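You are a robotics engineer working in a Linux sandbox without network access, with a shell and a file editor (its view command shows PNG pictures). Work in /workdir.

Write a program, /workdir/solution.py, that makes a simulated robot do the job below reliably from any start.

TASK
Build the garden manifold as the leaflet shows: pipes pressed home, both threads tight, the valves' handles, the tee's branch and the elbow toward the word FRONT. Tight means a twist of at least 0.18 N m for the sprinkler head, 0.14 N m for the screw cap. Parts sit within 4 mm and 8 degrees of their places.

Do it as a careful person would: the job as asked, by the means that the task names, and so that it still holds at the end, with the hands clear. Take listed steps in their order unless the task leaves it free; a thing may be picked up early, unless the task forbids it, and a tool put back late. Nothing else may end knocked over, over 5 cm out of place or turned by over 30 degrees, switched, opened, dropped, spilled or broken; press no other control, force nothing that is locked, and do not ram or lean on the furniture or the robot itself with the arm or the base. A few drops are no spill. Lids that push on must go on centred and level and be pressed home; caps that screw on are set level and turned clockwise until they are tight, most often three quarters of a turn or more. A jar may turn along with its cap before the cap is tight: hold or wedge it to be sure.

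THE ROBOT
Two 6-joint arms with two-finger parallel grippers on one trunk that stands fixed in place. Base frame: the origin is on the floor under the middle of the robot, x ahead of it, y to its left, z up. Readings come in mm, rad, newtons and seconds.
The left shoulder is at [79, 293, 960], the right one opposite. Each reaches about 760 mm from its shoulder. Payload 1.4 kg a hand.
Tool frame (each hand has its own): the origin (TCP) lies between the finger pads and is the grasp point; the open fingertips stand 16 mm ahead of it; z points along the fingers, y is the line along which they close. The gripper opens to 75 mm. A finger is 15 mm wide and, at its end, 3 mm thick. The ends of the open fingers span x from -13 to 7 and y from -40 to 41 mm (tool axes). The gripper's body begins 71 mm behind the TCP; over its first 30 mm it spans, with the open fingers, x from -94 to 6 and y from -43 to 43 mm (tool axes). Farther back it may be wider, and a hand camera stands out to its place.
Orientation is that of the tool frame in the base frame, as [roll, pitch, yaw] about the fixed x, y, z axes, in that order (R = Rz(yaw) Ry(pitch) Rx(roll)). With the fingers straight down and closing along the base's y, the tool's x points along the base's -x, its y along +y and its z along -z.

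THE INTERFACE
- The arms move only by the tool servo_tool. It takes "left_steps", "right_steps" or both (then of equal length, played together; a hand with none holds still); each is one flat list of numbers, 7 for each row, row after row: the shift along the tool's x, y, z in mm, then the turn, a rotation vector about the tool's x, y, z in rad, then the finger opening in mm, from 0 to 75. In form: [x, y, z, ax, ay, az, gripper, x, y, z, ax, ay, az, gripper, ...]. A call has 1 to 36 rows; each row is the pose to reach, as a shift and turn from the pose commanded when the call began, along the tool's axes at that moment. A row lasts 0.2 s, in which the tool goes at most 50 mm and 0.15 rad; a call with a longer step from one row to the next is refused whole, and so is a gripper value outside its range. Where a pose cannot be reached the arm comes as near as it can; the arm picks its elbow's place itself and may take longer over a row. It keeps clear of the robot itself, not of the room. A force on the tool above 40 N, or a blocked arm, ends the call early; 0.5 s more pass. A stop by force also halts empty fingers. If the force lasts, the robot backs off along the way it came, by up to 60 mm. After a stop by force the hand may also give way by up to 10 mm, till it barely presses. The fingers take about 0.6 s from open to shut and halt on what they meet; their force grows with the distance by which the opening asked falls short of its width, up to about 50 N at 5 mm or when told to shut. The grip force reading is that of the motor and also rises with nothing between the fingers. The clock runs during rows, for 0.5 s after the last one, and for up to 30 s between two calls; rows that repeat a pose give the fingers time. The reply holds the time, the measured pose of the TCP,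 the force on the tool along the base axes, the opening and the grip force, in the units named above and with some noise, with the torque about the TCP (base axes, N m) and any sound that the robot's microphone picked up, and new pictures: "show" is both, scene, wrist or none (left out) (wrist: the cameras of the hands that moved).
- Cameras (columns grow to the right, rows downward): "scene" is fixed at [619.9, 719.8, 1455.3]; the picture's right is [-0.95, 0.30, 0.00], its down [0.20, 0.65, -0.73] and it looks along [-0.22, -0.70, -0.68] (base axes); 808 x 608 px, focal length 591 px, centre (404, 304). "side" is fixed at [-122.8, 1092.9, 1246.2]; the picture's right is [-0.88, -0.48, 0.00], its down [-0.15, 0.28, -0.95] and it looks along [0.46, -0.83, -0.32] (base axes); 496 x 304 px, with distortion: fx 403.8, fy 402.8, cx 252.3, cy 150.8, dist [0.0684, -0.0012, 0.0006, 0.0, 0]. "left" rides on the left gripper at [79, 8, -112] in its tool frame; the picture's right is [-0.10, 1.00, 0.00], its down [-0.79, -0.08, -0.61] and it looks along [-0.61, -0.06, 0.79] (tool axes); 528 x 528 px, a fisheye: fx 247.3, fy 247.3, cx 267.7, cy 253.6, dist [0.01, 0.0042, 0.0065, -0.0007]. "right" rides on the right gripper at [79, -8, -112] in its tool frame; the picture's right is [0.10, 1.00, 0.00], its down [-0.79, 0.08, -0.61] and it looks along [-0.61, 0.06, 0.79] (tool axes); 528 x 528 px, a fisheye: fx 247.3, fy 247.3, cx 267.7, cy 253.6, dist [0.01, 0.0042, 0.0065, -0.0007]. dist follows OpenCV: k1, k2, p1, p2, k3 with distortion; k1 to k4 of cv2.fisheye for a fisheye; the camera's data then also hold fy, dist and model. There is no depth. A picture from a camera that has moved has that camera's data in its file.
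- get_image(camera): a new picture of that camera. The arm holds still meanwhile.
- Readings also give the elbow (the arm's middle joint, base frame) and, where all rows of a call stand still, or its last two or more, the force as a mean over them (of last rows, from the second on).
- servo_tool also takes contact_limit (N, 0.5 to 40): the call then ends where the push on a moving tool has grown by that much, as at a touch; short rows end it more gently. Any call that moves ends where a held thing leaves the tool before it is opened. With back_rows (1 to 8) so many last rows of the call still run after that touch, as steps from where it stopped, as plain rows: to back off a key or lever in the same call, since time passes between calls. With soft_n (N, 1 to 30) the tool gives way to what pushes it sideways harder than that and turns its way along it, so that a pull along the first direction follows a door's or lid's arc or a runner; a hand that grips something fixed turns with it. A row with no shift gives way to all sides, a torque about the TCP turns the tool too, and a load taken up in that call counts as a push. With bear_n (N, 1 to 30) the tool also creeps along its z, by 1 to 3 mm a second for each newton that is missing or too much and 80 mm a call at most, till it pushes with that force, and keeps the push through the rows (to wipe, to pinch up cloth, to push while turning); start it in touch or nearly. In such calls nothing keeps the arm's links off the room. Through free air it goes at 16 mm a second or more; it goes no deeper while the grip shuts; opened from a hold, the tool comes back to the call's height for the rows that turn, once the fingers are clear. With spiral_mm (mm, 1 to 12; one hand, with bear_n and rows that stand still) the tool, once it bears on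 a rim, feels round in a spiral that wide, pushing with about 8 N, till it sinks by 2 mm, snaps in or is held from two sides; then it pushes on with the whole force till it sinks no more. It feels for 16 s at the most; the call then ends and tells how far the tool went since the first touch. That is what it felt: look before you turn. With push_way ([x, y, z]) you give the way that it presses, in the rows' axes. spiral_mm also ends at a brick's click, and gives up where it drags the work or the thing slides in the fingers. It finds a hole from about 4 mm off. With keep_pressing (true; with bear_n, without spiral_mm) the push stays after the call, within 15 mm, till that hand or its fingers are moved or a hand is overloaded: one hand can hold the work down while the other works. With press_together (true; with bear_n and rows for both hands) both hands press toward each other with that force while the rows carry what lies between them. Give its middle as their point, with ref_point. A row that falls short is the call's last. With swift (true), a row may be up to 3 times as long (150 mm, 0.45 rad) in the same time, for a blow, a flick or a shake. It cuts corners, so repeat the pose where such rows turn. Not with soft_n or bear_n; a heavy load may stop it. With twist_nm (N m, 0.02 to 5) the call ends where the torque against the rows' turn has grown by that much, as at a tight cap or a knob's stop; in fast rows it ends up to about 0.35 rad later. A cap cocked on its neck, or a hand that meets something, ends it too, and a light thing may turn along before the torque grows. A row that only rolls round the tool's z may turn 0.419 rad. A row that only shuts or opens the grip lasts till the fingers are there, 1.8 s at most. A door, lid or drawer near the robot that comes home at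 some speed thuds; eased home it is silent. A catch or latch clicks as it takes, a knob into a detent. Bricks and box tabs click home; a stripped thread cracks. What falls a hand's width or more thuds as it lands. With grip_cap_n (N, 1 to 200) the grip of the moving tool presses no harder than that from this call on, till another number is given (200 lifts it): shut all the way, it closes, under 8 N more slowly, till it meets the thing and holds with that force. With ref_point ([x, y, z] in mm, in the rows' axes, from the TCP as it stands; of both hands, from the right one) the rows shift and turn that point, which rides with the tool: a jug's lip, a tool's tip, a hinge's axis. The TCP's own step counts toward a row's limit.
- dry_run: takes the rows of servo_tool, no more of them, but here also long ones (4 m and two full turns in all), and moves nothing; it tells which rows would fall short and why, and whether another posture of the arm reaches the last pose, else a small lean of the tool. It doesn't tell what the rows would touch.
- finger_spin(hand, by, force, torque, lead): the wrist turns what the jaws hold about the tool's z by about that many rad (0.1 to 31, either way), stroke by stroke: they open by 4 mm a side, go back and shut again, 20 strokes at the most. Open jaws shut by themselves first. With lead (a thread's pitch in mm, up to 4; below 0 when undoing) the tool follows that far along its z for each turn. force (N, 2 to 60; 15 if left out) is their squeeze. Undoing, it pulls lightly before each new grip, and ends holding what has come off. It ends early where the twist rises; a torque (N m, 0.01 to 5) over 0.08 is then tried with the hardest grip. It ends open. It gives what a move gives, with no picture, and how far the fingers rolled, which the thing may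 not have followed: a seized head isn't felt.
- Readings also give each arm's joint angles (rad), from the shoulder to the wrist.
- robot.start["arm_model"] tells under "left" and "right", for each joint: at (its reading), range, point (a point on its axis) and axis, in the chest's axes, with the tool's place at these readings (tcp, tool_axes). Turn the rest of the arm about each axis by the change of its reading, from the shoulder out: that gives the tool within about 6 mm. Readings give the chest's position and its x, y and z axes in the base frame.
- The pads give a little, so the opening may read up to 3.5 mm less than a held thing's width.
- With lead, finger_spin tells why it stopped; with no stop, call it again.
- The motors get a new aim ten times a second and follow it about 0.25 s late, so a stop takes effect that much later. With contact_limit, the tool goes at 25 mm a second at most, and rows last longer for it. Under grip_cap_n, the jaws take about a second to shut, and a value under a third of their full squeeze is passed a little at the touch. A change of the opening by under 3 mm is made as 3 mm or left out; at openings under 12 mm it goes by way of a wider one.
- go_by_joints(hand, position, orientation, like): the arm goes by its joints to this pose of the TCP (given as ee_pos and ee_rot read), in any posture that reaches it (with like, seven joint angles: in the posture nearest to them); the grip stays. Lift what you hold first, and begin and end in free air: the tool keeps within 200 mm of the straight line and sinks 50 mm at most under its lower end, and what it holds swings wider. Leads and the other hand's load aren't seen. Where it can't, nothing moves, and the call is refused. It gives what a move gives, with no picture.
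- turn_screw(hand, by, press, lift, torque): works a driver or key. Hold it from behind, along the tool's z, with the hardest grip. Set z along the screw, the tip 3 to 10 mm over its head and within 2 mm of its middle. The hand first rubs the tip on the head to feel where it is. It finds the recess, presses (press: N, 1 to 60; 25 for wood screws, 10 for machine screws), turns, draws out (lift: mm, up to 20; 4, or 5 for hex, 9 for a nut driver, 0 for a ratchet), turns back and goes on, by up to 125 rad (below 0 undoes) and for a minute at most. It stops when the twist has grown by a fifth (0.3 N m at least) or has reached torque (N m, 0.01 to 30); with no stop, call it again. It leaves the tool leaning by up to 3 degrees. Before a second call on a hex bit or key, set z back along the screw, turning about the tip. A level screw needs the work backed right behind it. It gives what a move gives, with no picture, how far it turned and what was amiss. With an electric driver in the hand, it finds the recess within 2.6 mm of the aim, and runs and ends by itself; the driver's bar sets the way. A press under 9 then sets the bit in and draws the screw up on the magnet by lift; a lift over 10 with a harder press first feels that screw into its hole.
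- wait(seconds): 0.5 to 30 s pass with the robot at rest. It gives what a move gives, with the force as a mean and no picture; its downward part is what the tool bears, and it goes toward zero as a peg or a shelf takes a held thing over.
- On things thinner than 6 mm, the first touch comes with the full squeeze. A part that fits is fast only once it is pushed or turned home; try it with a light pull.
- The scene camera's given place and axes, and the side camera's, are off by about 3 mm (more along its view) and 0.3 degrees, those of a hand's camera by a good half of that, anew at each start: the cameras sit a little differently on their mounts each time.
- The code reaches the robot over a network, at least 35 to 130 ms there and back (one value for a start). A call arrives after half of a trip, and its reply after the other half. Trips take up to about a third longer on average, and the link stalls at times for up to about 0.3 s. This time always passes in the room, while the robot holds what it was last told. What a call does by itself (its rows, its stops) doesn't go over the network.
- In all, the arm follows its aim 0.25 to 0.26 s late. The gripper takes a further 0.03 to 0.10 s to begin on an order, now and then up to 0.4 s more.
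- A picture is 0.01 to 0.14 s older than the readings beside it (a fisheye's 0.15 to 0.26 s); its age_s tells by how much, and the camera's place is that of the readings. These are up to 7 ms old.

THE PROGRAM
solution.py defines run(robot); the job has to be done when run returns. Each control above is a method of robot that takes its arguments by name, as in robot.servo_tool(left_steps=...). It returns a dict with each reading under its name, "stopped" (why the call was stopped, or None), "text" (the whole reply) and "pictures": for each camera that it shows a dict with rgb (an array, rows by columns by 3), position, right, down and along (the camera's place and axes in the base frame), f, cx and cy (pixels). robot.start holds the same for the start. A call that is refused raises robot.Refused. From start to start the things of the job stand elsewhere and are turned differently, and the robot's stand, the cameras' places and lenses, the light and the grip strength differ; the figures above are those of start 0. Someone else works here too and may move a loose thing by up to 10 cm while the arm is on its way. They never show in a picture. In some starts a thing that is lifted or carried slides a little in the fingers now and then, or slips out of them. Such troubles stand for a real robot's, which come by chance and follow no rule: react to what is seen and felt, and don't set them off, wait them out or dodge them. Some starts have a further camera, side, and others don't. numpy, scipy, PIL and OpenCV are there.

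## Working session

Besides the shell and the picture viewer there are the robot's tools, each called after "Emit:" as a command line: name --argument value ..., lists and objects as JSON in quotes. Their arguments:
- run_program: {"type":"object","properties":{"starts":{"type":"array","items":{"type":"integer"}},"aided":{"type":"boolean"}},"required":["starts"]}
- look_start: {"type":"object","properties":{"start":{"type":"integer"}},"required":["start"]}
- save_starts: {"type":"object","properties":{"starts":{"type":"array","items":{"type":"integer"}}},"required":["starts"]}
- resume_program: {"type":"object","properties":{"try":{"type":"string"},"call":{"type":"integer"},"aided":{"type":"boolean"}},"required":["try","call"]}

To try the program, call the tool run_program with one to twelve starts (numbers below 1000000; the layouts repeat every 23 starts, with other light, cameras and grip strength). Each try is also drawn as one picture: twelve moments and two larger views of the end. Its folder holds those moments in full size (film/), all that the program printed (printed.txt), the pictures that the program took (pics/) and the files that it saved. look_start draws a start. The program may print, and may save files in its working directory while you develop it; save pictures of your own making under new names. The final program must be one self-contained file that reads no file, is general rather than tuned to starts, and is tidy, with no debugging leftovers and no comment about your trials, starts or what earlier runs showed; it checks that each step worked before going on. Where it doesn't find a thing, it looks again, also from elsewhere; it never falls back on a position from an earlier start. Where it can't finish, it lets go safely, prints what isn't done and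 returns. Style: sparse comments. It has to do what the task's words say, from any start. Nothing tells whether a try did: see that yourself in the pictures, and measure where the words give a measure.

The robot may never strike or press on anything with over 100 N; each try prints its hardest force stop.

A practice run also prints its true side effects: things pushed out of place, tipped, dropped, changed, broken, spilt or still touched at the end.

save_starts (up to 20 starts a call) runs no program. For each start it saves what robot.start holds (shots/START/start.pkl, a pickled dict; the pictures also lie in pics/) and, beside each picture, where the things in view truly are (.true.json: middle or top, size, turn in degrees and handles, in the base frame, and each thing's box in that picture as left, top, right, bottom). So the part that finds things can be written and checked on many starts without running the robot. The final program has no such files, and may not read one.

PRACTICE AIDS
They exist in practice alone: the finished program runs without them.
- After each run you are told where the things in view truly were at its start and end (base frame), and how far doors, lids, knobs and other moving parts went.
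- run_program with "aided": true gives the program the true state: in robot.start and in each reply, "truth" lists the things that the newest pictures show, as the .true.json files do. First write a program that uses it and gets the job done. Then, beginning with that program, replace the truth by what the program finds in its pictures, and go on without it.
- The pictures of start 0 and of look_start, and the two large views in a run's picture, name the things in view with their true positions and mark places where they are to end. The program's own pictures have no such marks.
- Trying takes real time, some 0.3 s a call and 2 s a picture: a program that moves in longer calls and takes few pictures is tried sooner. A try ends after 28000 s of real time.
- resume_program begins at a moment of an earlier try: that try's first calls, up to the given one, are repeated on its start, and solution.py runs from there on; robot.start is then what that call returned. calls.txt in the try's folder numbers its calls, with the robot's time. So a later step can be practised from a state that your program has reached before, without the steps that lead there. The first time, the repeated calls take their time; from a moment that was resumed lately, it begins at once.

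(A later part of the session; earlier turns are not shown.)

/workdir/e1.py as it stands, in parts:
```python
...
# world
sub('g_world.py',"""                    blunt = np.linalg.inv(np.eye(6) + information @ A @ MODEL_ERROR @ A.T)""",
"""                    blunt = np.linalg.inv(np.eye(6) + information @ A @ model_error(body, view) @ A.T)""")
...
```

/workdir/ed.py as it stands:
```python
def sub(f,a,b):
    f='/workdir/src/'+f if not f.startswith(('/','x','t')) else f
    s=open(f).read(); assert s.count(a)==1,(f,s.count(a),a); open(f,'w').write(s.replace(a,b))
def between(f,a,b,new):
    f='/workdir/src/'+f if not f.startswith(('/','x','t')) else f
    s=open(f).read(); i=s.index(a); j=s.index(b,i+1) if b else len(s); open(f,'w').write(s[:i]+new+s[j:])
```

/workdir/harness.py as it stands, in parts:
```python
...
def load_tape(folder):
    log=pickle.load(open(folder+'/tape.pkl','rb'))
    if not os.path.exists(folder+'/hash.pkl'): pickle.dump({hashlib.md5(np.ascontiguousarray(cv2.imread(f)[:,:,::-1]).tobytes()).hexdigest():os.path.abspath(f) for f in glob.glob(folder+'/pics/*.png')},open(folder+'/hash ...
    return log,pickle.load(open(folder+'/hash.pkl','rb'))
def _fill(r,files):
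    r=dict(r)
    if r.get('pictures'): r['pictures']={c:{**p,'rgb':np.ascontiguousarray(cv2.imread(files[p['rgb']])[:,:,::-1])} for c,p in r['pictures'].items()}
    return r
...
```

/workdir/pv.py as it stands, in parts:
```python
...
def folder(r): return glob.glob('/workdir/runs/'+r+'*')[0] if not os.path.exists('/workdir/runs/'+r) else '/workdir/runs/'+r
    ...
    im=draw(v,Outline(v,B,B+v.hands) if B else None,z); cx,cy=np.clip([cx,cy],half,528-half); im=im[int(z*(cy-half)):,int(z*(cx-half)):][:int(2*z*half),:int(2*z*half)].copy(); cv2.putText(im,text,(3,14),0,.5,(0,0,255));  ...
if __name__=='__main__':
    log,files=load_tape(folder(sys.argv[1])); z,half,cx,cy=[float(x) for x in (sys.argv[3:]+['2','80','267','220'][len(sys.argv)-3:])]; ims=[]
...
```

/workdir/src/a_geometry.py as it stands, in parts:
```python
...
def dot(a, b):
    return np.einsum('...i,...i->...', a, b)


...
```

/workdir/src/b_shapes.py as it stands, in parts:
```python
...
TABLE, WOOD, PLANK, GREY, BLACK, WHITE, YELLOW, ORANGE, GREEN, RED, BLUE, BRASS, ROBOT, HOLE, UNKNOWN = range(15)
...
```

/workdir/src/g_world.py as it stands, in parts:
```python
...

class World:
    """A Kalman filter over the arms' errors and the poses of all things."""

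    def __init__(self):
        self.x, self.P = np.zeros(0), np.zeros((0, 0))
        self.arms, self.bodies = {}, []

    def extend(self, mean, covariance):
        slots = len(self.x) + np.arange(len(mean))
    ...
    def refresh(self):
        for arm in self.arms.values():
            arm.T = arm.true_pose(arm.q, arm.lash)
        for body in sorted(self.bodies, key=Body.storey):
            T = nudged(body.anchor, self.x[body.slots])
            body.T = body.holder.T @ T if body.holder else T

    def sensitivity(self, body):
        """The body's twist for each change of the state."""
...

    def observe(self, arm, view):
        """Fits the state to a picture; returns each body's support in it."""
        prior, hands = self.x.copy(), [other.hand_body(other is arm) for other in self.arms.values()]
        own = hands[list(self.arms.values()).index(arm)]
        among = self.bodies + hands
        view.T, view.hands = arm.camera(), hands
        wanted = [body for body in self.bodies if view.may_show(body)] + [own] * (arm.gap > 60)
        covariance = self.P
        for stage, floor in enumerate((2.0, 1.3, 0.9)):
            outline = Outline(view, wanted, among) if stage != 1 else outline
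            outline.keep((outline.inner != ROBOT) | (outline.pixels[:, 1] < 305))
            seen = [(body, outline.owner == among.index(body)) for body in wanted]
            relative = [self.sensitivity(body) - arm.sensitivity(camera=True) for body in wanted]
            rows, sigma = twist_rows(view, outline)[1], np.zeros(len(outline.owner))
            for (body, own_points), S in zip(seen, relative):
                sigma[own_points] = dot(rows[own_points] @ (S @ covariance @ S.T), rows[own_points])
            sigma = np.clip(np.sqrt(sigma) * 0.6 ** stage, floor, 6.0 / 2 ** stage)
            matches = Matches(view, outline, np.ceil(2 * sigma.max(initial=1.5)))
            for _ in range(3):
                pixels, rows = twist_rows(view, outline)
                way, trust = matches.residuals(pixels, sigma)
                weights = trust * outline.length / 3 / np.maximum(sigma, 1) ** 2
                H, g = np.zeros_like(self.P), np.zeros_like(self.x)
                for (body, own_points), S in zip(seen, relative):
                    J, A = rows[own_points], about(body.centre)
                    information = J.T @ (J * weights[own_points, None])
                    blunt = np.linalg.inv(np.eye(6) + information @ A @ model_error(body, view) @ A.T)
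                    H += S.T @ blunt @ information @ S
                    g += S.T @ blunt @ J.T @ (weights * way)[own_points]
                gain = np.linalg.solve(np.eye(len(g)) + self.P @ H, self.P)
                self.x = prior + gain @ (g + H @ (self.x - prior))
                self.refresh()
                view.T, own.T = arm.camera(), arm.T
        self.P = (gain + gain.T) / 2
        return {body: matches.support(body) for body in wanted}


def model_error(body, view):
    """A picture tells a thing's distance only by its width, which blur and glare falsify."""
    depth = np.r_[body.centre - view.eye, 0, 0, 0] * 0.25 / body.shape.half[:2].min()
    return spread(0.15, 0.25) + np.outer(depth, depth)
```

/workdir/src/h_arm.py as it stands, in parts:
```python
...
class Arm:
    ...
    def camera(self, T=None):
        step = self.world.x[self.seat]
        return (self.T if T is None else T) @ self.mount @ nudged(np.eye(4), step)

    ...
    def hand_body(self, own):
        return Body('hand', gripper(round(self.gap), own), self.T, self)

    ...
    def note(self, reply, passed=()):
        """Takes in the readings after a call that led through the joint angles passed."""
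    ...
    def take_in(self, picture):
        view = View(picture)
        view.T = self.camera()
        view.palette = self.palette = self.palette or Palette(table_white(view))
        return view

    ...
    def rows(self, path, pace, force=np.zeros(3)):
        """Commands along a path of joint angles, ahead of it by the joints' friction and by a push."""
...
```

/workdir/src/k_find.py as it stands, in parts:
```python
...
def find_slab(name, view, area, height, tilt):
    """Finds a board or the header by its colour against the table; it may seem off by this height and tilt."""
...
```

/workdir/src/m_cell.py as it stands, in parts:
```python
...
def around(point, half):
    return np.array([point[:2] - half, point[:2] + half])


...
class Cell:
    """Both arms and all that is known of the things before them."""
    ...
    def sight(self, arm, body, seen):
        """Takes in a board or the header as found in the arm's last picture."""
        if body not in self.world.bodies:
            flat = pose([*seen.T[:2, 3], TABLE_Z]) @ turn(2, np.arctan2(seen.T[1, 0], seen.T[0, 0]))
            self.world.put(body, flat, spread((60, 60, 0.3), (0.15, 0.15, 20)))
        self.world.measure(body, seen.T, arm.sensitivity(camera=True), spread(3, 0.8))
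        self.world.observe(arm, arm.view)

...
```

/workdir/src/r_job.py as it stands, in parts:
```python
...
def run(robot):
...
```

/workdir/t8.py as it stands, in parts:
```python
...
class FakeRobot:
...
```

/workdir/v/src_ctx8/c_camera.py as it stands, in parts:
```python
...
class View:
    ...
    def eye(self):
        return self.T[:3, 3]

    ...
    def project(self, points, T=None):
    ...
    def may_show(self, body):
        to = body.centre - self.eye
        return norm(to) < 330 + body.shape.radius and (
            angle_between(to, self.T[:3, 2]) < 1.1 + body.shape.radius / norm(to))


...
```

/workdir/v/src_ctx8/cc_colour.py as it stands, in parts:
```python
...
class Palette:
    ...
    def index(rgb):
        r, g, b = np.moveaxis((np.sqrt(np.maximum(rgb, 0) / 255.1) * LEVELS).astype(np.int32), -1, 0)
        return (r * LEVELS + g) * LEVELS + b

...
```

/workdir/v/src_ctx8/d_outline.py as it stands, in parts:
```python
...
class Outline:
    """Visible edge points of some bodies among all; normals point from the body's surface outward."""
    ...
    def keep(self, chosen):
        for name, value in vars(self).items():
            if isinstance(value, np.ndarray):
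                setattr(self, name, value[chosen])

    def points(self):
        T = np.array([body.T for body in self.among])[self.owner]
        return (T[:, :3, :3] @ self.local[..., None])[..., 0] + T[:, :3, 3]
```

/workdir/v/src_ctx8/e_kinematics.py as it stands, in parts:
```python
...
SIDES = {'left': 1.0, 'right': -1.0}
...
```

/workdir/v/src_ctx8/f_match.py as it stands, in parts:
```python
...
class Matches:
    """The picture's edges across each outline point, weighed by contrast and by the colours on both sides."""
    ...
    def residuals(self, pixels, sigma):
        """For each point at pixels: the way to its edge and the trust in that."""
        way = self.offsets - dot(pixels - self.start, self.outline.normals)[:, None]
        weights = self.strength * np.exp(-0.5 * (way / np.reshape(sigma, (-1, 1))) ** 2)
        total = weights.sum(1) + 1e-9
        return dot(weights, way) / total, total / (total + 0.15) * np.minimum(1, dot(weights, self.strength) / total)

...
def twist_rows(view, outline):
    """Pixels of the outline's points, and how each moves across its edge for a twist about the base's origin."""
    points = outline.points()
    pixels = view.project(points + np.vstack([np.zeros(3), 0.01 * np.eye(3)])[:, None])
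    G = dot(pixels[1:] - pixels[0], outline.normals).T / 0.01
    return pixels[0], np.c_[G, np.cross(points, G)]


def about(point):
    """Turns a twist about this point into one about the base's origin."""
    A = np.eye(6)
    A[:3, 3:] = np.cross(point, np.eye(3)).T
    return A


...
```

View /workdir/v/a.png

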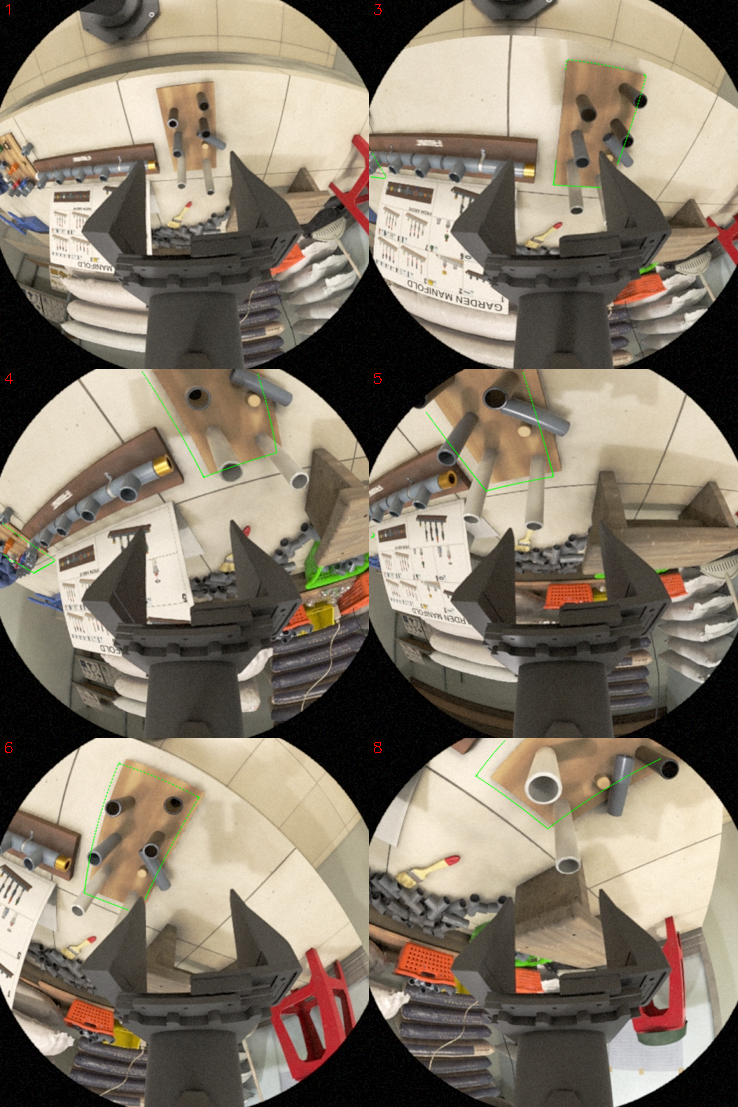

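```bash
cd /workdir && export OMP_NUM_THREADS=1 OPENBLAS_NUM_THREADS=1; cat src/d_outline.py src/c_camera.py; head -30 dv2.py; cat t15.py
```

```text
# ---------------------------------------------------------------- outlines of known things in a picture

TABLE_Z = 720.0


class Body:
    def __init__(self, name, shape, T, holder=None):
        self.name, self.shape, self.T, self.holder = name, shape, T, holder
        self.slots = self.anchor = None
        self.sureness = 0.0

    @property
    def centre(self):
        return apply(self.T, self.shape.centre)

    def storey(self):
        return self.holder.storey() + 1 if isinstance(self.holder, Body) else 0


def cast(bodies, eye, rays):
    """Distance, body and material that each ray meets first; the background is body -1."""
    distance, owner, material = np.full(len(rays), np.inf), np.full(len(rays), -1), np.full(len(rays), UNKNOWN)
    for k, body in enumerate(bodies):
        to = body.centre - eye
        reach = to @ to - body.shape.radius ** 2 - 1
        near = np.flatnonzero(rays @ to > np.sqrt(reach)) if reach > 0 else np.arange(len(rays))
        if len(near):
            R = body.T[:3, :3]
            t, solid = body.shape.cast((eye - body.T[:3, 3]) @ R, rays[near] @ R)
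            first = t < distance[near]
            near = near[first]
            distance[near], owner[near], material[near] = t[first], k, body.shape.material[solid[first]]
    return distance, owner, material


class Outline:
    """Visible edge points of some bodies among all; normals point from the body's surface outward."""

    def __init__(self, view, bodies, among, step=3.0):
        eye, rows = view.eye, [np.zeros((0, 9))]
        for body in bodies:
            distance = max(norm(body.centre - eye) - body.shape.radius / 2, 90.0)
            spacing = float(np.clip(step * distance / view.focal[0], 1.0, 6.0)) * (1 + (body.shape.radius > 100))
            local, tangents = body.shape.lines(apply(inverse(body.T), eye), spacing)
            rows.append(np.c_[local, tangents @ body.T[:3, :3].T, np.full(len(local), among.index(body)),
                              np.arange(len(local)), np.full(len(local), spacing)])
        rows = np.concatenate(rows)
        self.among, self.local, self.owner = among, rows[:, :3], rows[:, 6].astype(int)
        self.index, self.spacing = rows[:, 7].astype(int), rows[:, 8]
        points = self.points()
        self.pixels = view.project(points)
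        along = view.project(points + 0.05 * rows[:, 3:6]) - self.pixels
        self.length = np.minimum(norm(along) / 0.05 * self.spacing, 8.0)
        self.normals = unit(along) @ [[0, 1], [-1, 0]]
        self.keep(view.inside(self.pixels))
        depth = norm(self.points() - eye)
        sides = self.pixels + np.array([-0.4, 0.4, -2.2, 2.2])[:, None, None] * self.normals
        distance, owner, material = (a.reshape(4, -1) for a in cast(among, eye, view.rays(sides.reshape(-1, 2))))
        gap = np.where(owner[:2] == self.owner, np.abs(distance[:2] - depth), np.inf)
        own, every = (gap + 1e3 * (material[:2] >= HOLE)).argmin(0), np.arange(len(depth))
        self.normals *= (1 - 2 * own)[:, None]
        self.inner, self.outer = material[own, every], material[1 - own, every]
        slack = 1.5 + 0.3 * np.sqrt(depth)
        self.keep((gap[own, every] < slack) & (distance[:2].min(0) > depth - slack) & (self.inner != self.outer)
                  & (material[:2] == material[2:]).all(0) & ((self.outer != ROBOT) | (self.inner == ROBOT)))

    def keep(self, chosen):
        for name, value in vars(self).items():
            if isinstance(value, np.ndarray):
                setattr(self, name, value[chosen])

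    def points(self):
        T = np.array([body.T for body in self.among])[self.owner]
        return (T[:, :3, :3] @ self.local[..., None])[..., 0] + T[:, :3, 3]


# ---------------------------------------------------------------- cameras

class View:
    """A picture with its lens; T is the camera's pose."""

    def __init__(self, picture):
        axes = np.column_stack([picture[k] for k in ('right', 'down', 'along')])
        self.T = pose(picture['position'], Rotation.from_matrix(axes).as_matrix())
        self.focal = np.array([picture['f'], picture.get('fy', picture['f'])])
        self.middle = np.array([picture['cx'], picture['cy']])
        self.fisheye = picture.get('model') == 'fisheye'
        self.dist = np.array(picture.get('dist', np.zeros(5)), float)
        self.rgb = np.asarray(picture['rgb'], np.float32)
        self.size, self.palette, self.hands = np.array(self.rgb.shape[1::-1]), None, []

    @property
    def eye(self):
        return self.T[:3, 3]

    def moved(self, move):
        """The same picture as if the robot had been elsewhere by this motion."""
        view = copy(self)
        view.T, view.hands = move @ self.T, [Body('hand', hand.shape, move @ hand.T) for hand in self.hands]
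        return view

    def project(self, points, T=None):
        p = apply(inverse(self.T if T is None else T), points)
        xy, z, k = p[..., :2], p[..., 2:], self.dist
        if self.fisheye:
            r = norm(xy)[..., None] + 1e-9
            angle = np.arctan2(r, z)
            a = np.minimum(angle, 1.3) ** 2
            xy = xy / r * angle * (1 + a * (k[0] + a * (k[1] + a * (k[2] + a * k[3]))))
        else:
            xy = xy / np.maximum(z, 1e-3)
            a = np.minimum(dot(xy, xy), 1.0)[..., None]
            xy = xy * (1 + a * (k[0] + a * k[1]))
        return xy * self.focal + self.middle

    def rays(self, pixels):
        xy, k = (np.asarray(pixels, float) - self.middle) / self.focal, self.dist
        bent = r = norm(xy)[..., None] + 1e-9
        for _ in range(4):
            a = np.minimum(r, 1.3) ** 2
            r = bent / (1 + a * (k[0] + a * (k[1] + self.fisheye * a * (k[2] + a * k[3]))))
        angle = r if self.fisheye else np.arctan(r)
        return np.concatenate([xy / bent * np.sin(angle), np.cos(angle)], -1) @ self.T[:3, :3].T

    def inside(self, pixels, margin=3):
        good = ((pixels > margin) & (pixels < self.size - 1 - margin)).all(-1)
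        return good & (norm(pixels - self.middle) < 272 - margin) if self.fisheye else good

    def may_show(self, body):
        to = body.centre - self.eye
        return norm(to) < 330 + body.shape.radius and (
            angle_between(to, self.T[:3, 2]) < 1.1 + body.shape.radius / norm(to))


def sample(image, pixels):
    flat = np.asarray(pixels, np.float32).reshape(-1, 2)
    padded = np.resize(flat, (len(flat) // 1024 + 1, 1024, 2))
    values = cv2.remap(image, padded, None, cv2.INTER_LINEAR, borderMode=cv2.BORDER_REPLICATE)
    return values.reshape((-1,) + image.shape[2:])[:len(flat)].reshape(pixels.shape[:-1] + image.shape[2:])
from dev import *
NAMES={'manifold header':'header','threaded adaptor':'adaptor','rubber washer':'washer','blue-handled stop valve':'blue valve','red-handled stop valve':'red valve','banded tee':'tee','spout elbow':'elbow'}
def merge_truth(truths):
    T=[]
    for tr in truths:
        for t in tr:
            if not any(u['name']==NAMES.get(t['name'],t['name']) and norm(np.array(u['centre'])-t['centre'])<10 for u in T): T.append({**t,'name':NAMES.get(t['name'],t['name'])})
    return [t for t in T if t['name'] in SHAPES]
def truth_pose(t):
    R=turn(2,t['yaw']*DEG); shape=SHAPES[t['name']]
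    if 60<t['tilt']<120: R=R@turn(1,t['tilt']*DEG)
    if t['tilt']>170: R=R@turn(0,np.pi)
    return shifted(R,np.array(t['centre'])-apply(R,shape.centre))
def truth_bodies(truths,stubs=True):
    B=[]
    for t in merge_truth(truths):
        b=Body(t['name'],SHAPES[t['name']],truth_pose(t)); b.t=t; b.ok=t['tilt']<6 or (t['tilt']==90 and 'pipe' in t['name']); B.append(b)
    w=[b for b in B if b.name=='washer']; lp=[b for b in B if b.name=='long pipe']
    def add(n,T,ok=True): b=Body(n,SHAPES[n],T); b.ok=ok; b.t=None; B.append(b)
    if w: add('fittings board',pose([*w[0].T[:2,3],720])@turn(2,w[0].t['yaw']*DEG)@pose([54.55,88.15,0]))
    if len(lp)==2:
        P=pose([*(lp[0].T[:2,3]+lp[1].T[:2,3])/2,720])@turn(2,lp[0].t['yaw']*DEG)
        add('pipe board',P@pose([0,-77.5,0]))
        if stubs:
            for xy in ((-32,-109.5),(32,-142.5)): add('stub pipe',P@pose([*xy,9]),False)
    return B
def draw(view,o=None,scale=2,col=(0,255,0),im=None):
    if im is None: im=cv2.resize((255*(view.rgb/255)**.75).astype(np.uint8)[:,:,::-1],None,fx=scale,fy=scale,interpolation=cv2.INTER_CUBIC)
    if o is not None:
        for p,n in zip(view.project(o.points()),o.normals):
# t15.py run call name [zoom half cx cy]: per-point trust of a body's outline
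from pv import *
log,files=load_tape(folder(sys.argv[1])); z,half,cx,cy=[float(x) for x in (sys.argv[4:]+['3','80','267','220'][len(sys.argv)-4:])]; ims=[]
for n in map(int,sys.argv[2].split(',')):
    n,v,B=look_of(log,files,n); tool=v.hands[0].T
    b=min([b for b in B if b.name==sys.argv[3]],key=lambda b:norm(b.centre-tool[:3,3]))
    o=Outline(v,[b],B+v.hands); m=Matches(v,o,3); way,tr=m.residuals(v.project(o.points()),1.0); way2,tr2=m.residuals(v.project(o.points()),2.5)
    t,l=evidence(b,[v],[x for x in B if x is not b]); print(n,'support %.2f'%m.support(b)[0],'sure %.2f'%(t/(l+40)),'len %.0f'%l,'way %.2f'%np.average(way2,weights=tr2+1e-9),'white',v.palette.white.round())
    im=cv2.resize(np.uint8(v.rgb[:,:,::-1]),None,fx=z,fy=z,interpolation=cv2.INTER_CUBIC)
    for p,t in zip(o.pixels,tr): cv2.circle(im,tuple(np.int32((p+.5)*z)),1,(0,int(255*min(1,2*t)),int(255*min(1,2-2*t))),-1)
    im=im[int(z*(cy-half)):,int(z*(cx-half)):][:int(2*z*half),:int(2*z*half)].copy(); cv2.putText(im,str(n),(3,14),0,.5,(0,0,255)); ims.append(im)
tile(ims,w=1300)
```

```bash
cd /workdir && export OMP_NUM_THREADS=1 OPENBLAS_NUM_THREADS=1; cat > t34.py <<'E'
# replay the survey's pictures through the filter: t34.py run[,run] last
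from pv import *
from t8 import FakeRobot
def replay(r,last=None,verbose=True):
    log,files=load_tape(folder(r)); st=_fill(log[0][2],files); c=Cell(FakeRobot(st)); seen=[]; out=[]
    for n in range(1,last or 60):
        if n not in log: break
        hand=[k[:-6] for k in log[n][1] if k.endswith('_steps')][0]; arm=c.arms[hand=='right']; rep=_fill(log[n][2],files); arm.note(rep)
        if n>2 and len(log[n])>3 and any(b[0]=='header' for b in log[n][3]['bodies']): break
        if not rep.get('pictures'): continue
        arm.view=arm.take_in(rep['pictures'][hand])
        if n>2:
            board=c.slabs[['pipe board','fittings board'][hand=='right']]; o=Outline(arm.view,[board],c.world.bodies); S=c.world.sensitivity(board)-arm.sensitivity(camera=True); px,rows=twist_rows(arm.view,o); sig=np.sqrt(dot(rows@(S@c.world.P@S.T),rows))
        t=time.process_time(); sup=c.world.observe(arm,arm.view); t=time.process_time()-t
        if n<=2:
            side=SIDES[arm.hand]; seen.append(find_slab(['pipe board','fittings board'][n-1],arm.view,around(np.array([470,370*side]),170),10,3.5))
        if n==2:
            for a,b in zip(c.arms,seen): c.sight(a,c.slabs[b.name],b)
        if n>2 and len(sig):
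            d=dot(arm.view.project(o.points())-px,o.normals); out.append(sup.get(board,(0,0))[0])
            if verbose: print(n,hand[0],'sigma %.1f/%.1f'%(np.median(sig),sig.max()),'moved %.1f/%.1f'%(np.median(abs(d)),abs(d).max()),'support %.2f len %d'%sup.get(board,(0,0)),'%.2fs'%t,np.degrees(c.world.x[arm.zero]).round(1))
    return c,out
if __name__=='__main__':
    for r in sys.argv[1].split(','):
        c,out=replay(r,int(sys.argv[2]) if sys.argv[2:] else None,verbose=len(sys.argv[1].split(','))==1); print(r,' '.join('%d'%(100*x) for x in out))
E
python t34.py 028_start85 12; python t34.py $(ls runs | grep -E "^02[78]" | tr '\n' ',' | sed 's/,$//')
```

```text
Traceback (most recent call last):
  File "/workdir/t34.py", line 25, in <module>
    c,out=replay(r,int(sys.argv[2]) if sys.argv[2:] else None,verbose=len(sys.argv[1].split(','))==1); print(r,' '.join('%d'%(100*x) for x in out))
          ~~~~~~^^^^^^^^^^^^^^^^^^^^^^^^^^^^^^^^^^^^^^^^^^^^^^^^^^^^^^^^^^^^^^^^^^^^^^^^^^^^^^^^^^^^^
  File "/workdir/t34.py", line 5, in replay
    log,files=load_tape(folder(r)); st=_fill(log[0][2],files); c=Cell(FakeRobot(st)); seen=[]; out=[]
                                       ^^^^^
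NameError: name '_fill' is not defined
Traceback (most recent call last):
  File "/workdir/t34.py", line 25, in <module>
    c,out=replay(r,int(sys.argv[2]) if sys.argv[2:] else None,verbose=len(sys.argv[1].split(','))==1); print(r,' '.join('%d'%(100*x) for x in out))
          ~~~~~~^^^^^^^^^^^^^^^^^^^^^^^^^^^^^^^^^^^^^^^^^^^^^^^^^^^^^^^^^^^^^^^^^^^^^^^^^^^^^^^^^^^^^
  File "/workdir/t34.py", line 5, in replay
    log,files=load_tape(folder(r)); st=_fill(log[0][2],files); c=Cell(FakeRobot(st)); seen=[]; out=[]
                                       ^^^^^
NameError: name '_fill' is not defined
```

```bash
cd /workdir && export OMP_NUM_THREADS=1 OPENBLAS_NUM_THREADS=1; sed -i 's/^def _fill(r,files):/def fill(r,files): return _fill(r,files)\ndef _fill(r,files):/' harness.py; sed -i 's/_fill(/fill(/g' t34.py; python t34.py 028_start85 12; python t34.py $(ls runs | grep -E "^02[78]" | tr '\n' ',' | sed 's/,$//')
```

```text
3 l sigma 2.8/3.9 moved 2.1/3.2 support 0.29 len 359 0.04s [-0.   0.3  0.1  1.4  1.2 -1.9]
4 l sigma 3.7/4.9 moved 1.3/2.2 support 0.05 len 405 0.04s [-0.   0.3 -0.2  1.6  1.3 -1.5]
5 l sigma 2.1/2.9 moved 0.0/0.1 support 0.01 len 401 0.04s [-0.   0.3 -0.2  1.6  1.2 -1.5]
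6 l sigma 0.9/1.8 moved 0.1/0.2 support 0.02 len 550 0.04s [-0.   0.2 -0.2  1.6  1.2 -1.5]
7 l sigma 1.2/1.4 moved 1.3/2.1 support 0.07 len 437 0.04s [ 0.   0.1 -0.1  1.8  0.8 -1.3]
8 l sigma 1.1/1.4 moved 1.2/1.5 support 0.03 len 384 0.04s [ 0.   0.2 -0.1  1.9  0.8 -1.4]
9 l sigma 0.8/1.0 moved 0.4/2.0 support 0.07 len 443 0.04s [-0.   0.2  0.1  1.5  0.8 -1.3]
10 l sigma 0.8/1.1 moved 0.1/0.2 support 0.03 len 470 0.04s [-0.   0.2  0.1  1.5  0.8 -1.3]
11 l sigma 0.7/1.1 moved 1.3/2.4 support 0.53 len 480 0.04s [ 0.   1.   0.4  1.   0.8 -1.4]
028_start85 28 5 1 2 7 3 6 3 52
027_start46 29 22 28 33 29 39 42 18 24 28 39 30 26 40 22 42 45 36 27 22 28 52
027_start51 29 22 35 27 31 22 42 29 39 24 31 34 37 24 15 36 51 42
027_start54 43 28 32 43 51 47 44 49 57 29 39 41 53 32 36 64 54 51 30 44
027_start60 48 48 51 50 38 29 38 47 35 44 35 47
028_start69 40 29 47 37 40 42 57 30 35 46 48 47 29 41 34 53
028_start72 46 41 51 46 54 52 50 28 40 46 48 43 34 44 48 37 29
028_start74 33 27 41 36 39 31 50 38 45 28 33 39 44 36 18 37 27 53
028_start77 53 37 44 46 53 44 50 24 34 40 42 35 40 51 33 43 48 55 23 46
028_start80 28 27 45 41 52 37 37 33 44 20 54 48 53 26 35 39 45 39 51 52 41 42 56 52
028_start83 13 44 31 30 47 36 55 47 56 42 35 19 49 30 43 46 28 41 33 47 57 43
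028_start85 28 5 1 2 7 3 6 3 52 25 0 12 12 2 44 4 42 37 0 3 6 1 1 1 14 0 52 28 38 47 35 43 30 38 47 56
028_start89 48 40 53 53 64 46 54 36 42 49 45 43 46 53 45 53
```

```bash
cd /workdir && export OMP_NUM_THREADS=1 OPENBLAS_NUM_THREADS=1; cp -r src v/src_ctx10; python - <<'E'
from ed import *
between('g_world.py','    def observe(self, arm, view):','def model_error','''    def observe(self, arm, view):
        """Fits the state to a picture; returns each body's support in it."""
        view.T, view.hands = arm.camera(), [other.hand_body(other is arm) for other in self.arms.values()]
        prior, wanted = self.x, [body for body in self.bodies if view.may_show(body)]
        fits = [self.fit(arm, view, wanted, prior, prior, 6.0)]
        if fits[0][0] < BORNE_OUT:
            fits += [self.fit(arm, view, wanted, prior, start, 3.0) for start in self.leaps(arm, view, wanted, prior)]
        share, x, covariance, support = max(fits, key=lambda fit: fit[0] + 0.07 * (fit is fits[0]))
        self.P = covariance if share > BORNE_OUT / 2 else (covariance + 3 * self.P) / 4
        self.assume(x, arm, view)
        return support

    def assume(self, x, arm, view):
        self.x = x
        self.refresh()
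        view.T = arm.camera()
        for hand, other in zip(view.hands, self.arms.values()):
            hand.T = other.T

    def leaps(self, arm, view, wanted, prior):
        """States far from the prior that bring much of the outline onto edges."""
        self.assume(prior, arm, view)
        outline = Outline(view, wanted, self.bodies + view.hands)
        if outline.length.sum() < 120:
            return []
        variances, axes = np.linalg.eigh(self.P)
        root, rows = axes * np.sqrt(np.maximum(variances, 0)), twist_rows(view, outline)[1]
        relative = np.array([self.sensitivity(body) - arm.sensitivity(camera=True) for body in self.bodies]) @ root
        moves, sizes, modes = np.linalg.svd((rows[:, None] @ relative[outline.owner])[:, 0], full_matrices=False)
        tries = np.random.default_rng(0).normal(0, 2.2, (4000, 4))
        edges = cv2.blur(cv2.dilate(np.float32(Matches(view, outline, 24).strength), np.ones((1, 7))), (7, 1))
        steps = np.int32(np.clip(2 * moves[:, :4] * sizes[:4] @ tries.T + edges.shape[1] / 2, 0, edges.shape[1] - 1))
        scores = outline.length @ np.take_along_axis(edges, steps, 1) - 0.5 * dot(tries, tries)
        return prior + tries[np.argsort(-scores)[:4]] @ modes[:4] @ root.T

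    def fit(self, arm, view, wanted, prior, start, widest):
        """The share of the outlines that is borne out, the state, its covariance and each body's support."""
        self.assume(start, arm, view)
        among = self.bodies + view.hands
        wanted = wanted + [hand for hand in view.hands if hand.holder is arm and arm.gap > 60]
        for stage, floor in enumerate((2.0, 1.3, 0.9)):
            outline = Outline(view, wanted, among) if stage != 1 else outline
            outline.keep((outline.inner != ROBOT) | (outline.pixels[:, 1] < 305))
            seen = [(body, outline.owner == among.index(body)) for body in wanted]
            relative = [self.sensitivity(body) - arm.sensitivity(camera=True) for body in wanted]
            rows, sigma = twist_rows(view, outline)[1], np.zeros(len(outline.owner))
            for (body, own_points), S in zip(seen, relative):
                sigma[own_points] = dot(rows[own_points] @ (S @ self.P @ S.T), rows[own_points])
            sigma = np.clip(np.sqrt(sigma) * 0.6 ** stage, floor, max(widest / 2 ** stage, 1.5))
            matches = Matches(view, outline, np.ceil(2 * sigma.max(initial=1.5)))
            for _ in range(3):
                pixels, rows = twist_rows(view, outline)
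                way, trust = matches.residuals(pixels, sigma)
                weights = trust * outline.length / 3 / np.maximum(sigma, 1) ** 2
                H, g = np.zeros_like(self.P), np.zeros_like(self.x)
                for (body, own_points), S in zip(seen, relative):
                    J, A = rows[own_points], about(body.centre)
                    information = J.T @ (J * weights[own_points, None])
                    blunt = np.linalg.inv(np.eye(6) + information @ A @ model_error(body, view) @ A.T)
                    H += S.T @ blunt @ information @ S
                    g += S.T @ blunt @ J.T @ (weights * way)[own_points]
                gain = np.linalg.solve(np.eye(len(g)) + self.P @ H, self.P)
                self.assume(prior + gain @ (g + H @ (self.x - prior)), arm, view)
        support = {body: matches.support(body) for body in wanted if body in self.bodies}
        shares, lengths = np.array([(BORNE_OUT, 20), *support.values()]).T
        return shares @ lengths / lengths.sum(), self.x, (gain + gain.T) / 2, support


''')
sub('g_world.py','class World:','BORNE_OUT = 0.17\n\n\nclass World:')
E
cat dev.py | head -20; python t34.py 028_start85 12; python t34.py $(ls runs | grep -E "^02[78]" | tr '\n' ',' | sed 's/,$//')
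```

```text
import glob,pickle,json,sys,time,os
for f in sorted(glob.glob('/workdir/src/*.py')): exec(compile(open(f).read(),f,'exec'))
np.set_printoptions(precision=2,suppress=True,linewidth=170)
from sheet import sheet
3 l sigma 2.8/3.9 moved 2.1/3.2 support 0.29 len 359 0.05s [-0.   0.3  0.1  1.4  1.2 -1.9]
4 l sigma 3.7/4.9 moved 10.4/13.6 support 0.28 len 387 0.25s [ 0.  -0.4 -0.1  3.   1.2  1.8]
5 l sigma 1.4/1.7 moved 1.8/2.9 support 0.37 len 389 0.05s [ 0.  -0.4  0.   3.1  1.   2.1]
6 l sigma 0.7/1.2 moved 1.6/1.8 support 0.29 len 568 0.05s [ 0.1 -0.5  0.2  3.2  1.2  1.8]
7 l sigma 0.7/0.8 moved 0.5/1.1 support 0.38 len 415 0.05s [ 0.1 -0.5  0.   3.3  1.2  1.8]
8 l sigma 0.9/1.0 moved 1.5/2.4 support 0.20 len 380 0.05s [ 0.2 -0.6 -0.3  3.6  1.1  1.7]
9 l sigma 0.6/0.7 moved 0.2/0.3 support 0.31 len 433 0.05s [ 0.2 -0.6 -0.3  3.6  1.1  1.7]
10 l sigma 0.6/0.8 moved 0.2/0.4 support 0.49 len 460 0.05s [ 0.2 -0.6 -0.3  3.6  1.1  1.7]
11 l sigma 0.6/0.8 moved 0.6/1.6 support 0.59 len 493 0.05s [ 0.2 -0.7 -0.1  3.4  1.2  1.7]
028_start85 28 27 36 29 38 19 30 48 59
027_start46 29 22 28 33 29 39 42 18 24 28 39 30 26 40 22 42 45 36 27 22 28 52
027_start51 29 22 35 27 31 22 42 29 39 24 31 34 37 24 15 36 51 42
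027_start54 43 28 32 43 51 47 44 49 57 29 39 41 53 32 36 64 54 51 30 44
027_start60 48 48 51 50 38 29 38 47 35 44 35 47
028_start69 40 29 47 37 40 42 57 30 35 46 48 47 29 41 34 53
028_start72 46 41 51 46 54 52 50 28 40 46 48 43 34 44 48 37 29
028_start74 33 27 41 36 39 31 50 38 45 28 33 39 44 36 18 37 27 53
028_start77 53 37 44 46 53 44 50 24 34 40 42 35 40 51 33 43 48 55 23 46
028_start80 28 27 45 41 52 37 37 33 44 20 54 48 53 26 35 39 45 39 51 52 41 42 56 52
028_start83 41 45 53 47 54 38 56 49 55 42 26 22 49 30 43 46 28 41 33 47 57 43
028_start85 28 27 36 29 38 19 30 48 59 46 33 41 36 49 44 36 45 54 23 15 43 26 26 15 26 11 52 28 38 47 35 43 30 38 47 56
028_start89 48 40 53 53 64 46 54 36 42 49 45 43 46 53 45 53
```

```bash
cd /workdir && export OMP_NUM_THREADS=1 OPENBLAS_NUM_THREADS=1; grep -B3 "not where it was" runs/028_start80/out.txt runs/028_start89/out.txt | cut -c1-200; python t15.py 028_start80 211,256 "long pipe" 2.2 130 267 200; cp v/a.png v/b.png;  python t15.py 028_start89 245,280 "short pipe" 2.2 130 267 200
```

```text
runs/028_start80/out.txt-    210r travel<park g46.5 F(1 -1 1) Tz0.01
runs/028_start80/out.txt-    211l travel<reach_for g38.0 F(-1 -0 1) Tz0.02 s26 T(-0.4 1.3 -0.4) t0 y-94.0
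runs/028_start80/out.txt-      sure long pipe 8 (1)
runs/028_start80/out.txt:!!TROUBLE reach_for 211 the long pipe is not where it was
--
runs/028_start80/out.txt-    217r travel<park g74.6 F(1 -0 1) Tz0.00
runs/028_start80/out.txt-    218l travel<reach_for g38.0 F(-2 -0 0) Tz0.02 s26 T(-0.7 5.2 -0.2) t0 y-93.0
runs/028_start80/out.txt-      sure long pipe 5 (1)
runs/028_start80/out.txt:!!TROUBLE reach_for 218 the long pipe is not where it was
--
runs/028_start80/out.txt-    255r travel<park g74.6 F(2 0 2) Tz0.02
runs/028_start80/out.txt-    256l travel<reach_for g37.0 F(0 -0 1) Tz-0.05 s25 T(-1.2 2.6 0.5) t0 y-93.0
runs/028_start80/out.txt-      sure short pipe 3 (1)
runs/028_start80/out.txt:!!TROUBLE reach_for 256 the short pipe is not where it was
--
runs/028_start80/out.txt-    743r travel<park g44.9 F(1 -0 1) Tz0.02
runs/028_start80/out.txt-    744l travel<reach_for g46.9 F(0 1 -0) Tz0.00 s8 T(29.4 -311.3 16.6) t0 y-89.0
runs/028_start80/out.txt-      sure washer -15 (1)
runs/028_start80/out.txt:!!TROUBLE reach_for 744 the washer is not where it was
--
runs/028_start80/out.txt-    801r travel<park g44.9 F(2 -1 1) Tz0.00
runs/028_start80/out.txt-    802l travel<reach_for g46.9 F(-1 0 1) Tz-0.01 s4 T(28.4 -308.6 16.6) t0 y-92.0
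runs/028_start80/out.txt-      sure washer -20 (1)
runs/028_start80/out.txt:!!TROUBLE reach_for 802 the washer is not where it was
--
runs/028_start89/out.txt-    244r travel<park g75.0 F(-1 1 -1) Tz-0.02
runs/028_start89/out.txt-    245l travel<reach_for g36.7 F(0 0 1) Tz0.01 s28 T(2.6 -0.7 0.3) t0 y-92.0
runs/028_start89/out.txt-      sure short pipe 7 (1)
runs/028_start89/out.txt:!!TROUBLE reach_for 245 the short pipe is not where it was
--
runs/028_start89/out.txt-    279r travel<park g75.0 F(0 1 -0) Tz-0.03
runs/028_start89/out.txt-    280l travel<reach_for g36.9 F(0 1 1) Tz0.00 s31 T(2.6 -0.8 -0.1) t0 y-92.0
runs/028_start89/out.txt-      sure long pipe 7 (1)
runs/028_start89/out.txt:!!TROUBLE reach_for 280 the long pipe is not where it was
211 support 0.26 sure 0.08 len 418 way -0.15 white [262. 253. 221.]
256 support 0.44 sure 0.26 len 284 way 0.07 white [262. 253. 221.]
245 support 0.28 sure 0.08 len 316 way -0.28 white [210. 201. 183.]Traceback (most recent call last):
  File "/workdir/t15.py", line 8, in <module>
    t,l=evidence(b,[v],[x for x in B if x is not b]); print(n,'support %.2f'%m.support(b)[0],'sure %.2f'%(t/(l+40)),'len %.0f'%l,'way %.2f'%np.average(way2,weights=tr2+1e-9),'white',v.palette.white.round())
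                                                                                                                                            ~~~~~~~~~~^^^^^^^^^^^^^^^^^^^^^^^
    raise ZeroDivisionError(
        "Weights sum to zero, can't be normalized")
ZeroDivisionError: Weights sum to zero, can't be normalized
```

```bash
cd /workdir && export OMP_NUM_THREADS=1 OPENBLAS_NUM_THREADS=1; python t15.py 028_start89 245 "short pipe" 2.2 130 267 200; cp v/a.png v/c.png; python t15.py 028_start89 280 "long pipe" 2.2 130 267 200; python -c "
import cv2,numpy as np
cv2.imwrite('v/a.png',np.vstack([cv2.imread('v/b.png'),np.hstack([cv2.imread('v/c.png'),cv2.imread('v/a.png')])]))"; cat src/cc_colour.py
```

```text
245 support 0.28 sure 0.08 len 316 way -0.28 white [210. 201. 183.]
280 support 0.31 sure 0.08 len 472 way -0.12 white [210. 201. 183.]


# ---------------------------------------------------------------- colours

# material, weight, mean of (log brightness, red - green, blue - green) against the table, Cholesky factor
COLOURS = (
    (TABLE, 0.13, -0.45, 0.03, -0.07, 0.193, -0.002, 0.02, -0.009, -0.013, 0.032),
    (TABLE, 0.86, -0.02, 0, -0.01, 0.135, -0.004, 0.015, 0.011, -0.008, 0.022),
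    (TABLE, 0.01, 0.04, -0.08, 0.1, 0.101, -0.002, 0.015, 0.004, -0.008, 0.032),
    (WOOD, 0.39, -0.81, 0.18, -0.21, 0.233, 0.018, 0.032, 0.008, -0.016, 0.03),
    (WOOD, 0.61, -0.44, 0.2, -0.28, 0.159, -0.025, 0.031, -0.012, 0.008, 0.038),
    (PLANK, 0.41, -1.3, 0.19, -0.13, 0.42, -0.045, 0.052, 0.055, -0.049, 0.04),
    (PLANK, 0.59, -0.85, 0.22, -0.1, 0.16, 0.023, 0.047, -0.006, -0.028, 0.025),
    (GREY, 0.05, -0.97, 0.1, -0.12, 0.495, 0, 0.065, -0.012, -0.077, 0.056),
    (GREY, 0.67, -1.01, -0.04, 0.08, 0.234, -0.027, 0.043, 0.033, -0.039, 0.032),
    (GREY, 0.28, -0.4, -0.1, 0.15, 0.243, 0.011, 0.03, -0.009, -0.02, 0.024),
    (BLACK, 0.54, -1.84, 0.15, -0.19, 0.298, -0.006, 0.039, -0.006, -0.033, 0.049),
    (BLACK, 0.46, -1.42, 0.08, -0.1, 0.408, 0.008, 0.072, 0.002, -0.098, 0.045),
    (WHITE, 0.7, -0.62, 0.03, -0.04, 0.216, -0.011, 0.029, 0.011, -0.02, 0.028),
    (WHITE, 0.3, 0.06, -0.03, 0.06, 0.145, -0.004, 0.018, 0.013, -0.011, 0.021),
    (YELLOW, 0.14, -1.19, 0.2, -1.36, 0.203, 0.007, 0.045, 0.05, -0.086, 0.199),
    (YELLOW, 0.86, -0.49, 0.1, -1.26, 0.245, -0.039, 0.03, 0.184, 0.06, 0.224),
    (ORANGE, 0.65, -1.22, 0.63, -0.92, 0.241, 0.033, 0.056, 0.007, -0.116, 0.123),
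    (ORANGE, 0.35, -0.57, 0.53, -0.59, 0.215, -0.082, 0.072, 0.033, -0.02, 0.164),
    (GREEN, 1, -1.32, -0.5, -0.47, 0.265, -0.048, 0.132, 0.056, 0.017, 0.065),
    (RED, 0.74, -1.44, 1.12, -0.19, 0.183, 0.032, 0.113, 0.033, 0.007, 0.073),
    (RED, 0.26, -1.11, 1.11, -0.01, 0.242, -0.062, 0.128, 0.026, -0.005, 0.036),
    (BLUE, 0.56, -1.24, -0.22, 0.54, 0.202, -0.031, 0.085, 0.034, -0.071, 0.041),
    (BLUE, 0.44, -1.07, -0.37, 0.66, 0.235, -0.002, 0.086, 0.032, -0.049, 0.037),
    (BRASS, 0.63, -1.11, 0.27, -0.93, 0.341, -0.016, 0.04, 0.02, 0.023, 0.137),
    (BRASS, 0.37, -0.24, 0.12, -0.69, 0.245, -0.064, 0.039, 0.218, -0.092, 0.14),
    (HOLE, 1, -1.74, -0.09, 0.11, 0.312, -0.003, 0.052, 0.01, -0.04, 0.041),
)
LEVELS = 56


def table_white(view):
    """Colour of the lit table top, by which all other colours are judged."""
    grid = np.stack(np.meshgrid(np.arange(20, 510, 3.0), np.arange(10, 300, 3.0)), -1).reshape(-1, 2)
    rays = view.rays(grid)
    x, y, _ = (view.eye + rays * (TABLE_Z - view.eye[2]) / np.minimum(rays[:, 2:], -0.1)).T
    colours = sample(view.rgb, grid[view.inside(grid) & (x > 250) & (x < 620) & (np.abs(y) < 600)])
    light = colours.mean(1)
    table = colours[light > 0.72 * np.percentile(light, 90)]
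    unclipped = table[table.max(1) <= max(245, np.percentile(table.max(1), 15))]
    tint = np.median(unclipped / unclipped.mean(1, keepdims=True), 0)
    return tint * np.percentile(table.mean(1), 70)


class Palette:
    """How well a colour of one camera suits each material, from 0 to 1."""

    def __init__(self, white):
        self.white, steps = white, 255 * ((np.arange(LEVELS) + 0.5) / LEVELS) ** 2
        rgb = np.stack(np.meshgrid(steps, steps, steps, indexing='ij'), -1).reshape(-1, 3)
        r, g, b = np.log(rgb / white + 0.06).T
        hues = np.stack([(r + g + b) / 3, r - g, b - g], -1)
        density = np.zeros((LEVELS ** 3, UNKNOWN + 1), np.float32)
        for material, weight, *numbers in COLOURS:
            L = np.zeros((3, 3))
            L[np.tril_indices(3)] = numbers[3:]
            for share, shade in ((1, (0, 0, 0)), (0.3 * (material in (YELLOW, ORANGE, GREEN, RED, BLUE)), (0.5, 0, 0.2 * numbers[2]))):
                z = (hues + shade - numbers[:3]) @ np.linalg.inv(L).T
                density[:, material] += share * weight / np.linalg.det(L) * (1 + dot(z, z) / 7) ** -5
        self.table = density / (density.max(1, keepdims=True) + 0.3)
        clipped = (rgb.max(1) > 245) & (rgb.min(1) > 200)
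        self.table[np.ix_(clipped, [TABLE, WHITE, GREY])] = 1, 1, 0.1
        self.table[:, BLACK] = np.maximum(self.table[:, BLACK], 0.6 * self.table[:, HOLE])
        self.table[:, ROBOT] = self.table[:, [BLACK, HOLE]].max(1)
        self.table[:, HOLE] = np.clip(-0.4 - hues[:, 0], 0, 1)

    @staticmethod
    def index(rgb):
        r, g, b = np.moveaxis((np.sqrt(np.maximum(rgb, 0) / 255.1) * LEVELS).astype(np.int32), -1, 0)
        return (r * LEVELS + g) * LEVELS + b

    def suits(self, rgb, material):
        return self.table[self.index(rgb), material]
```

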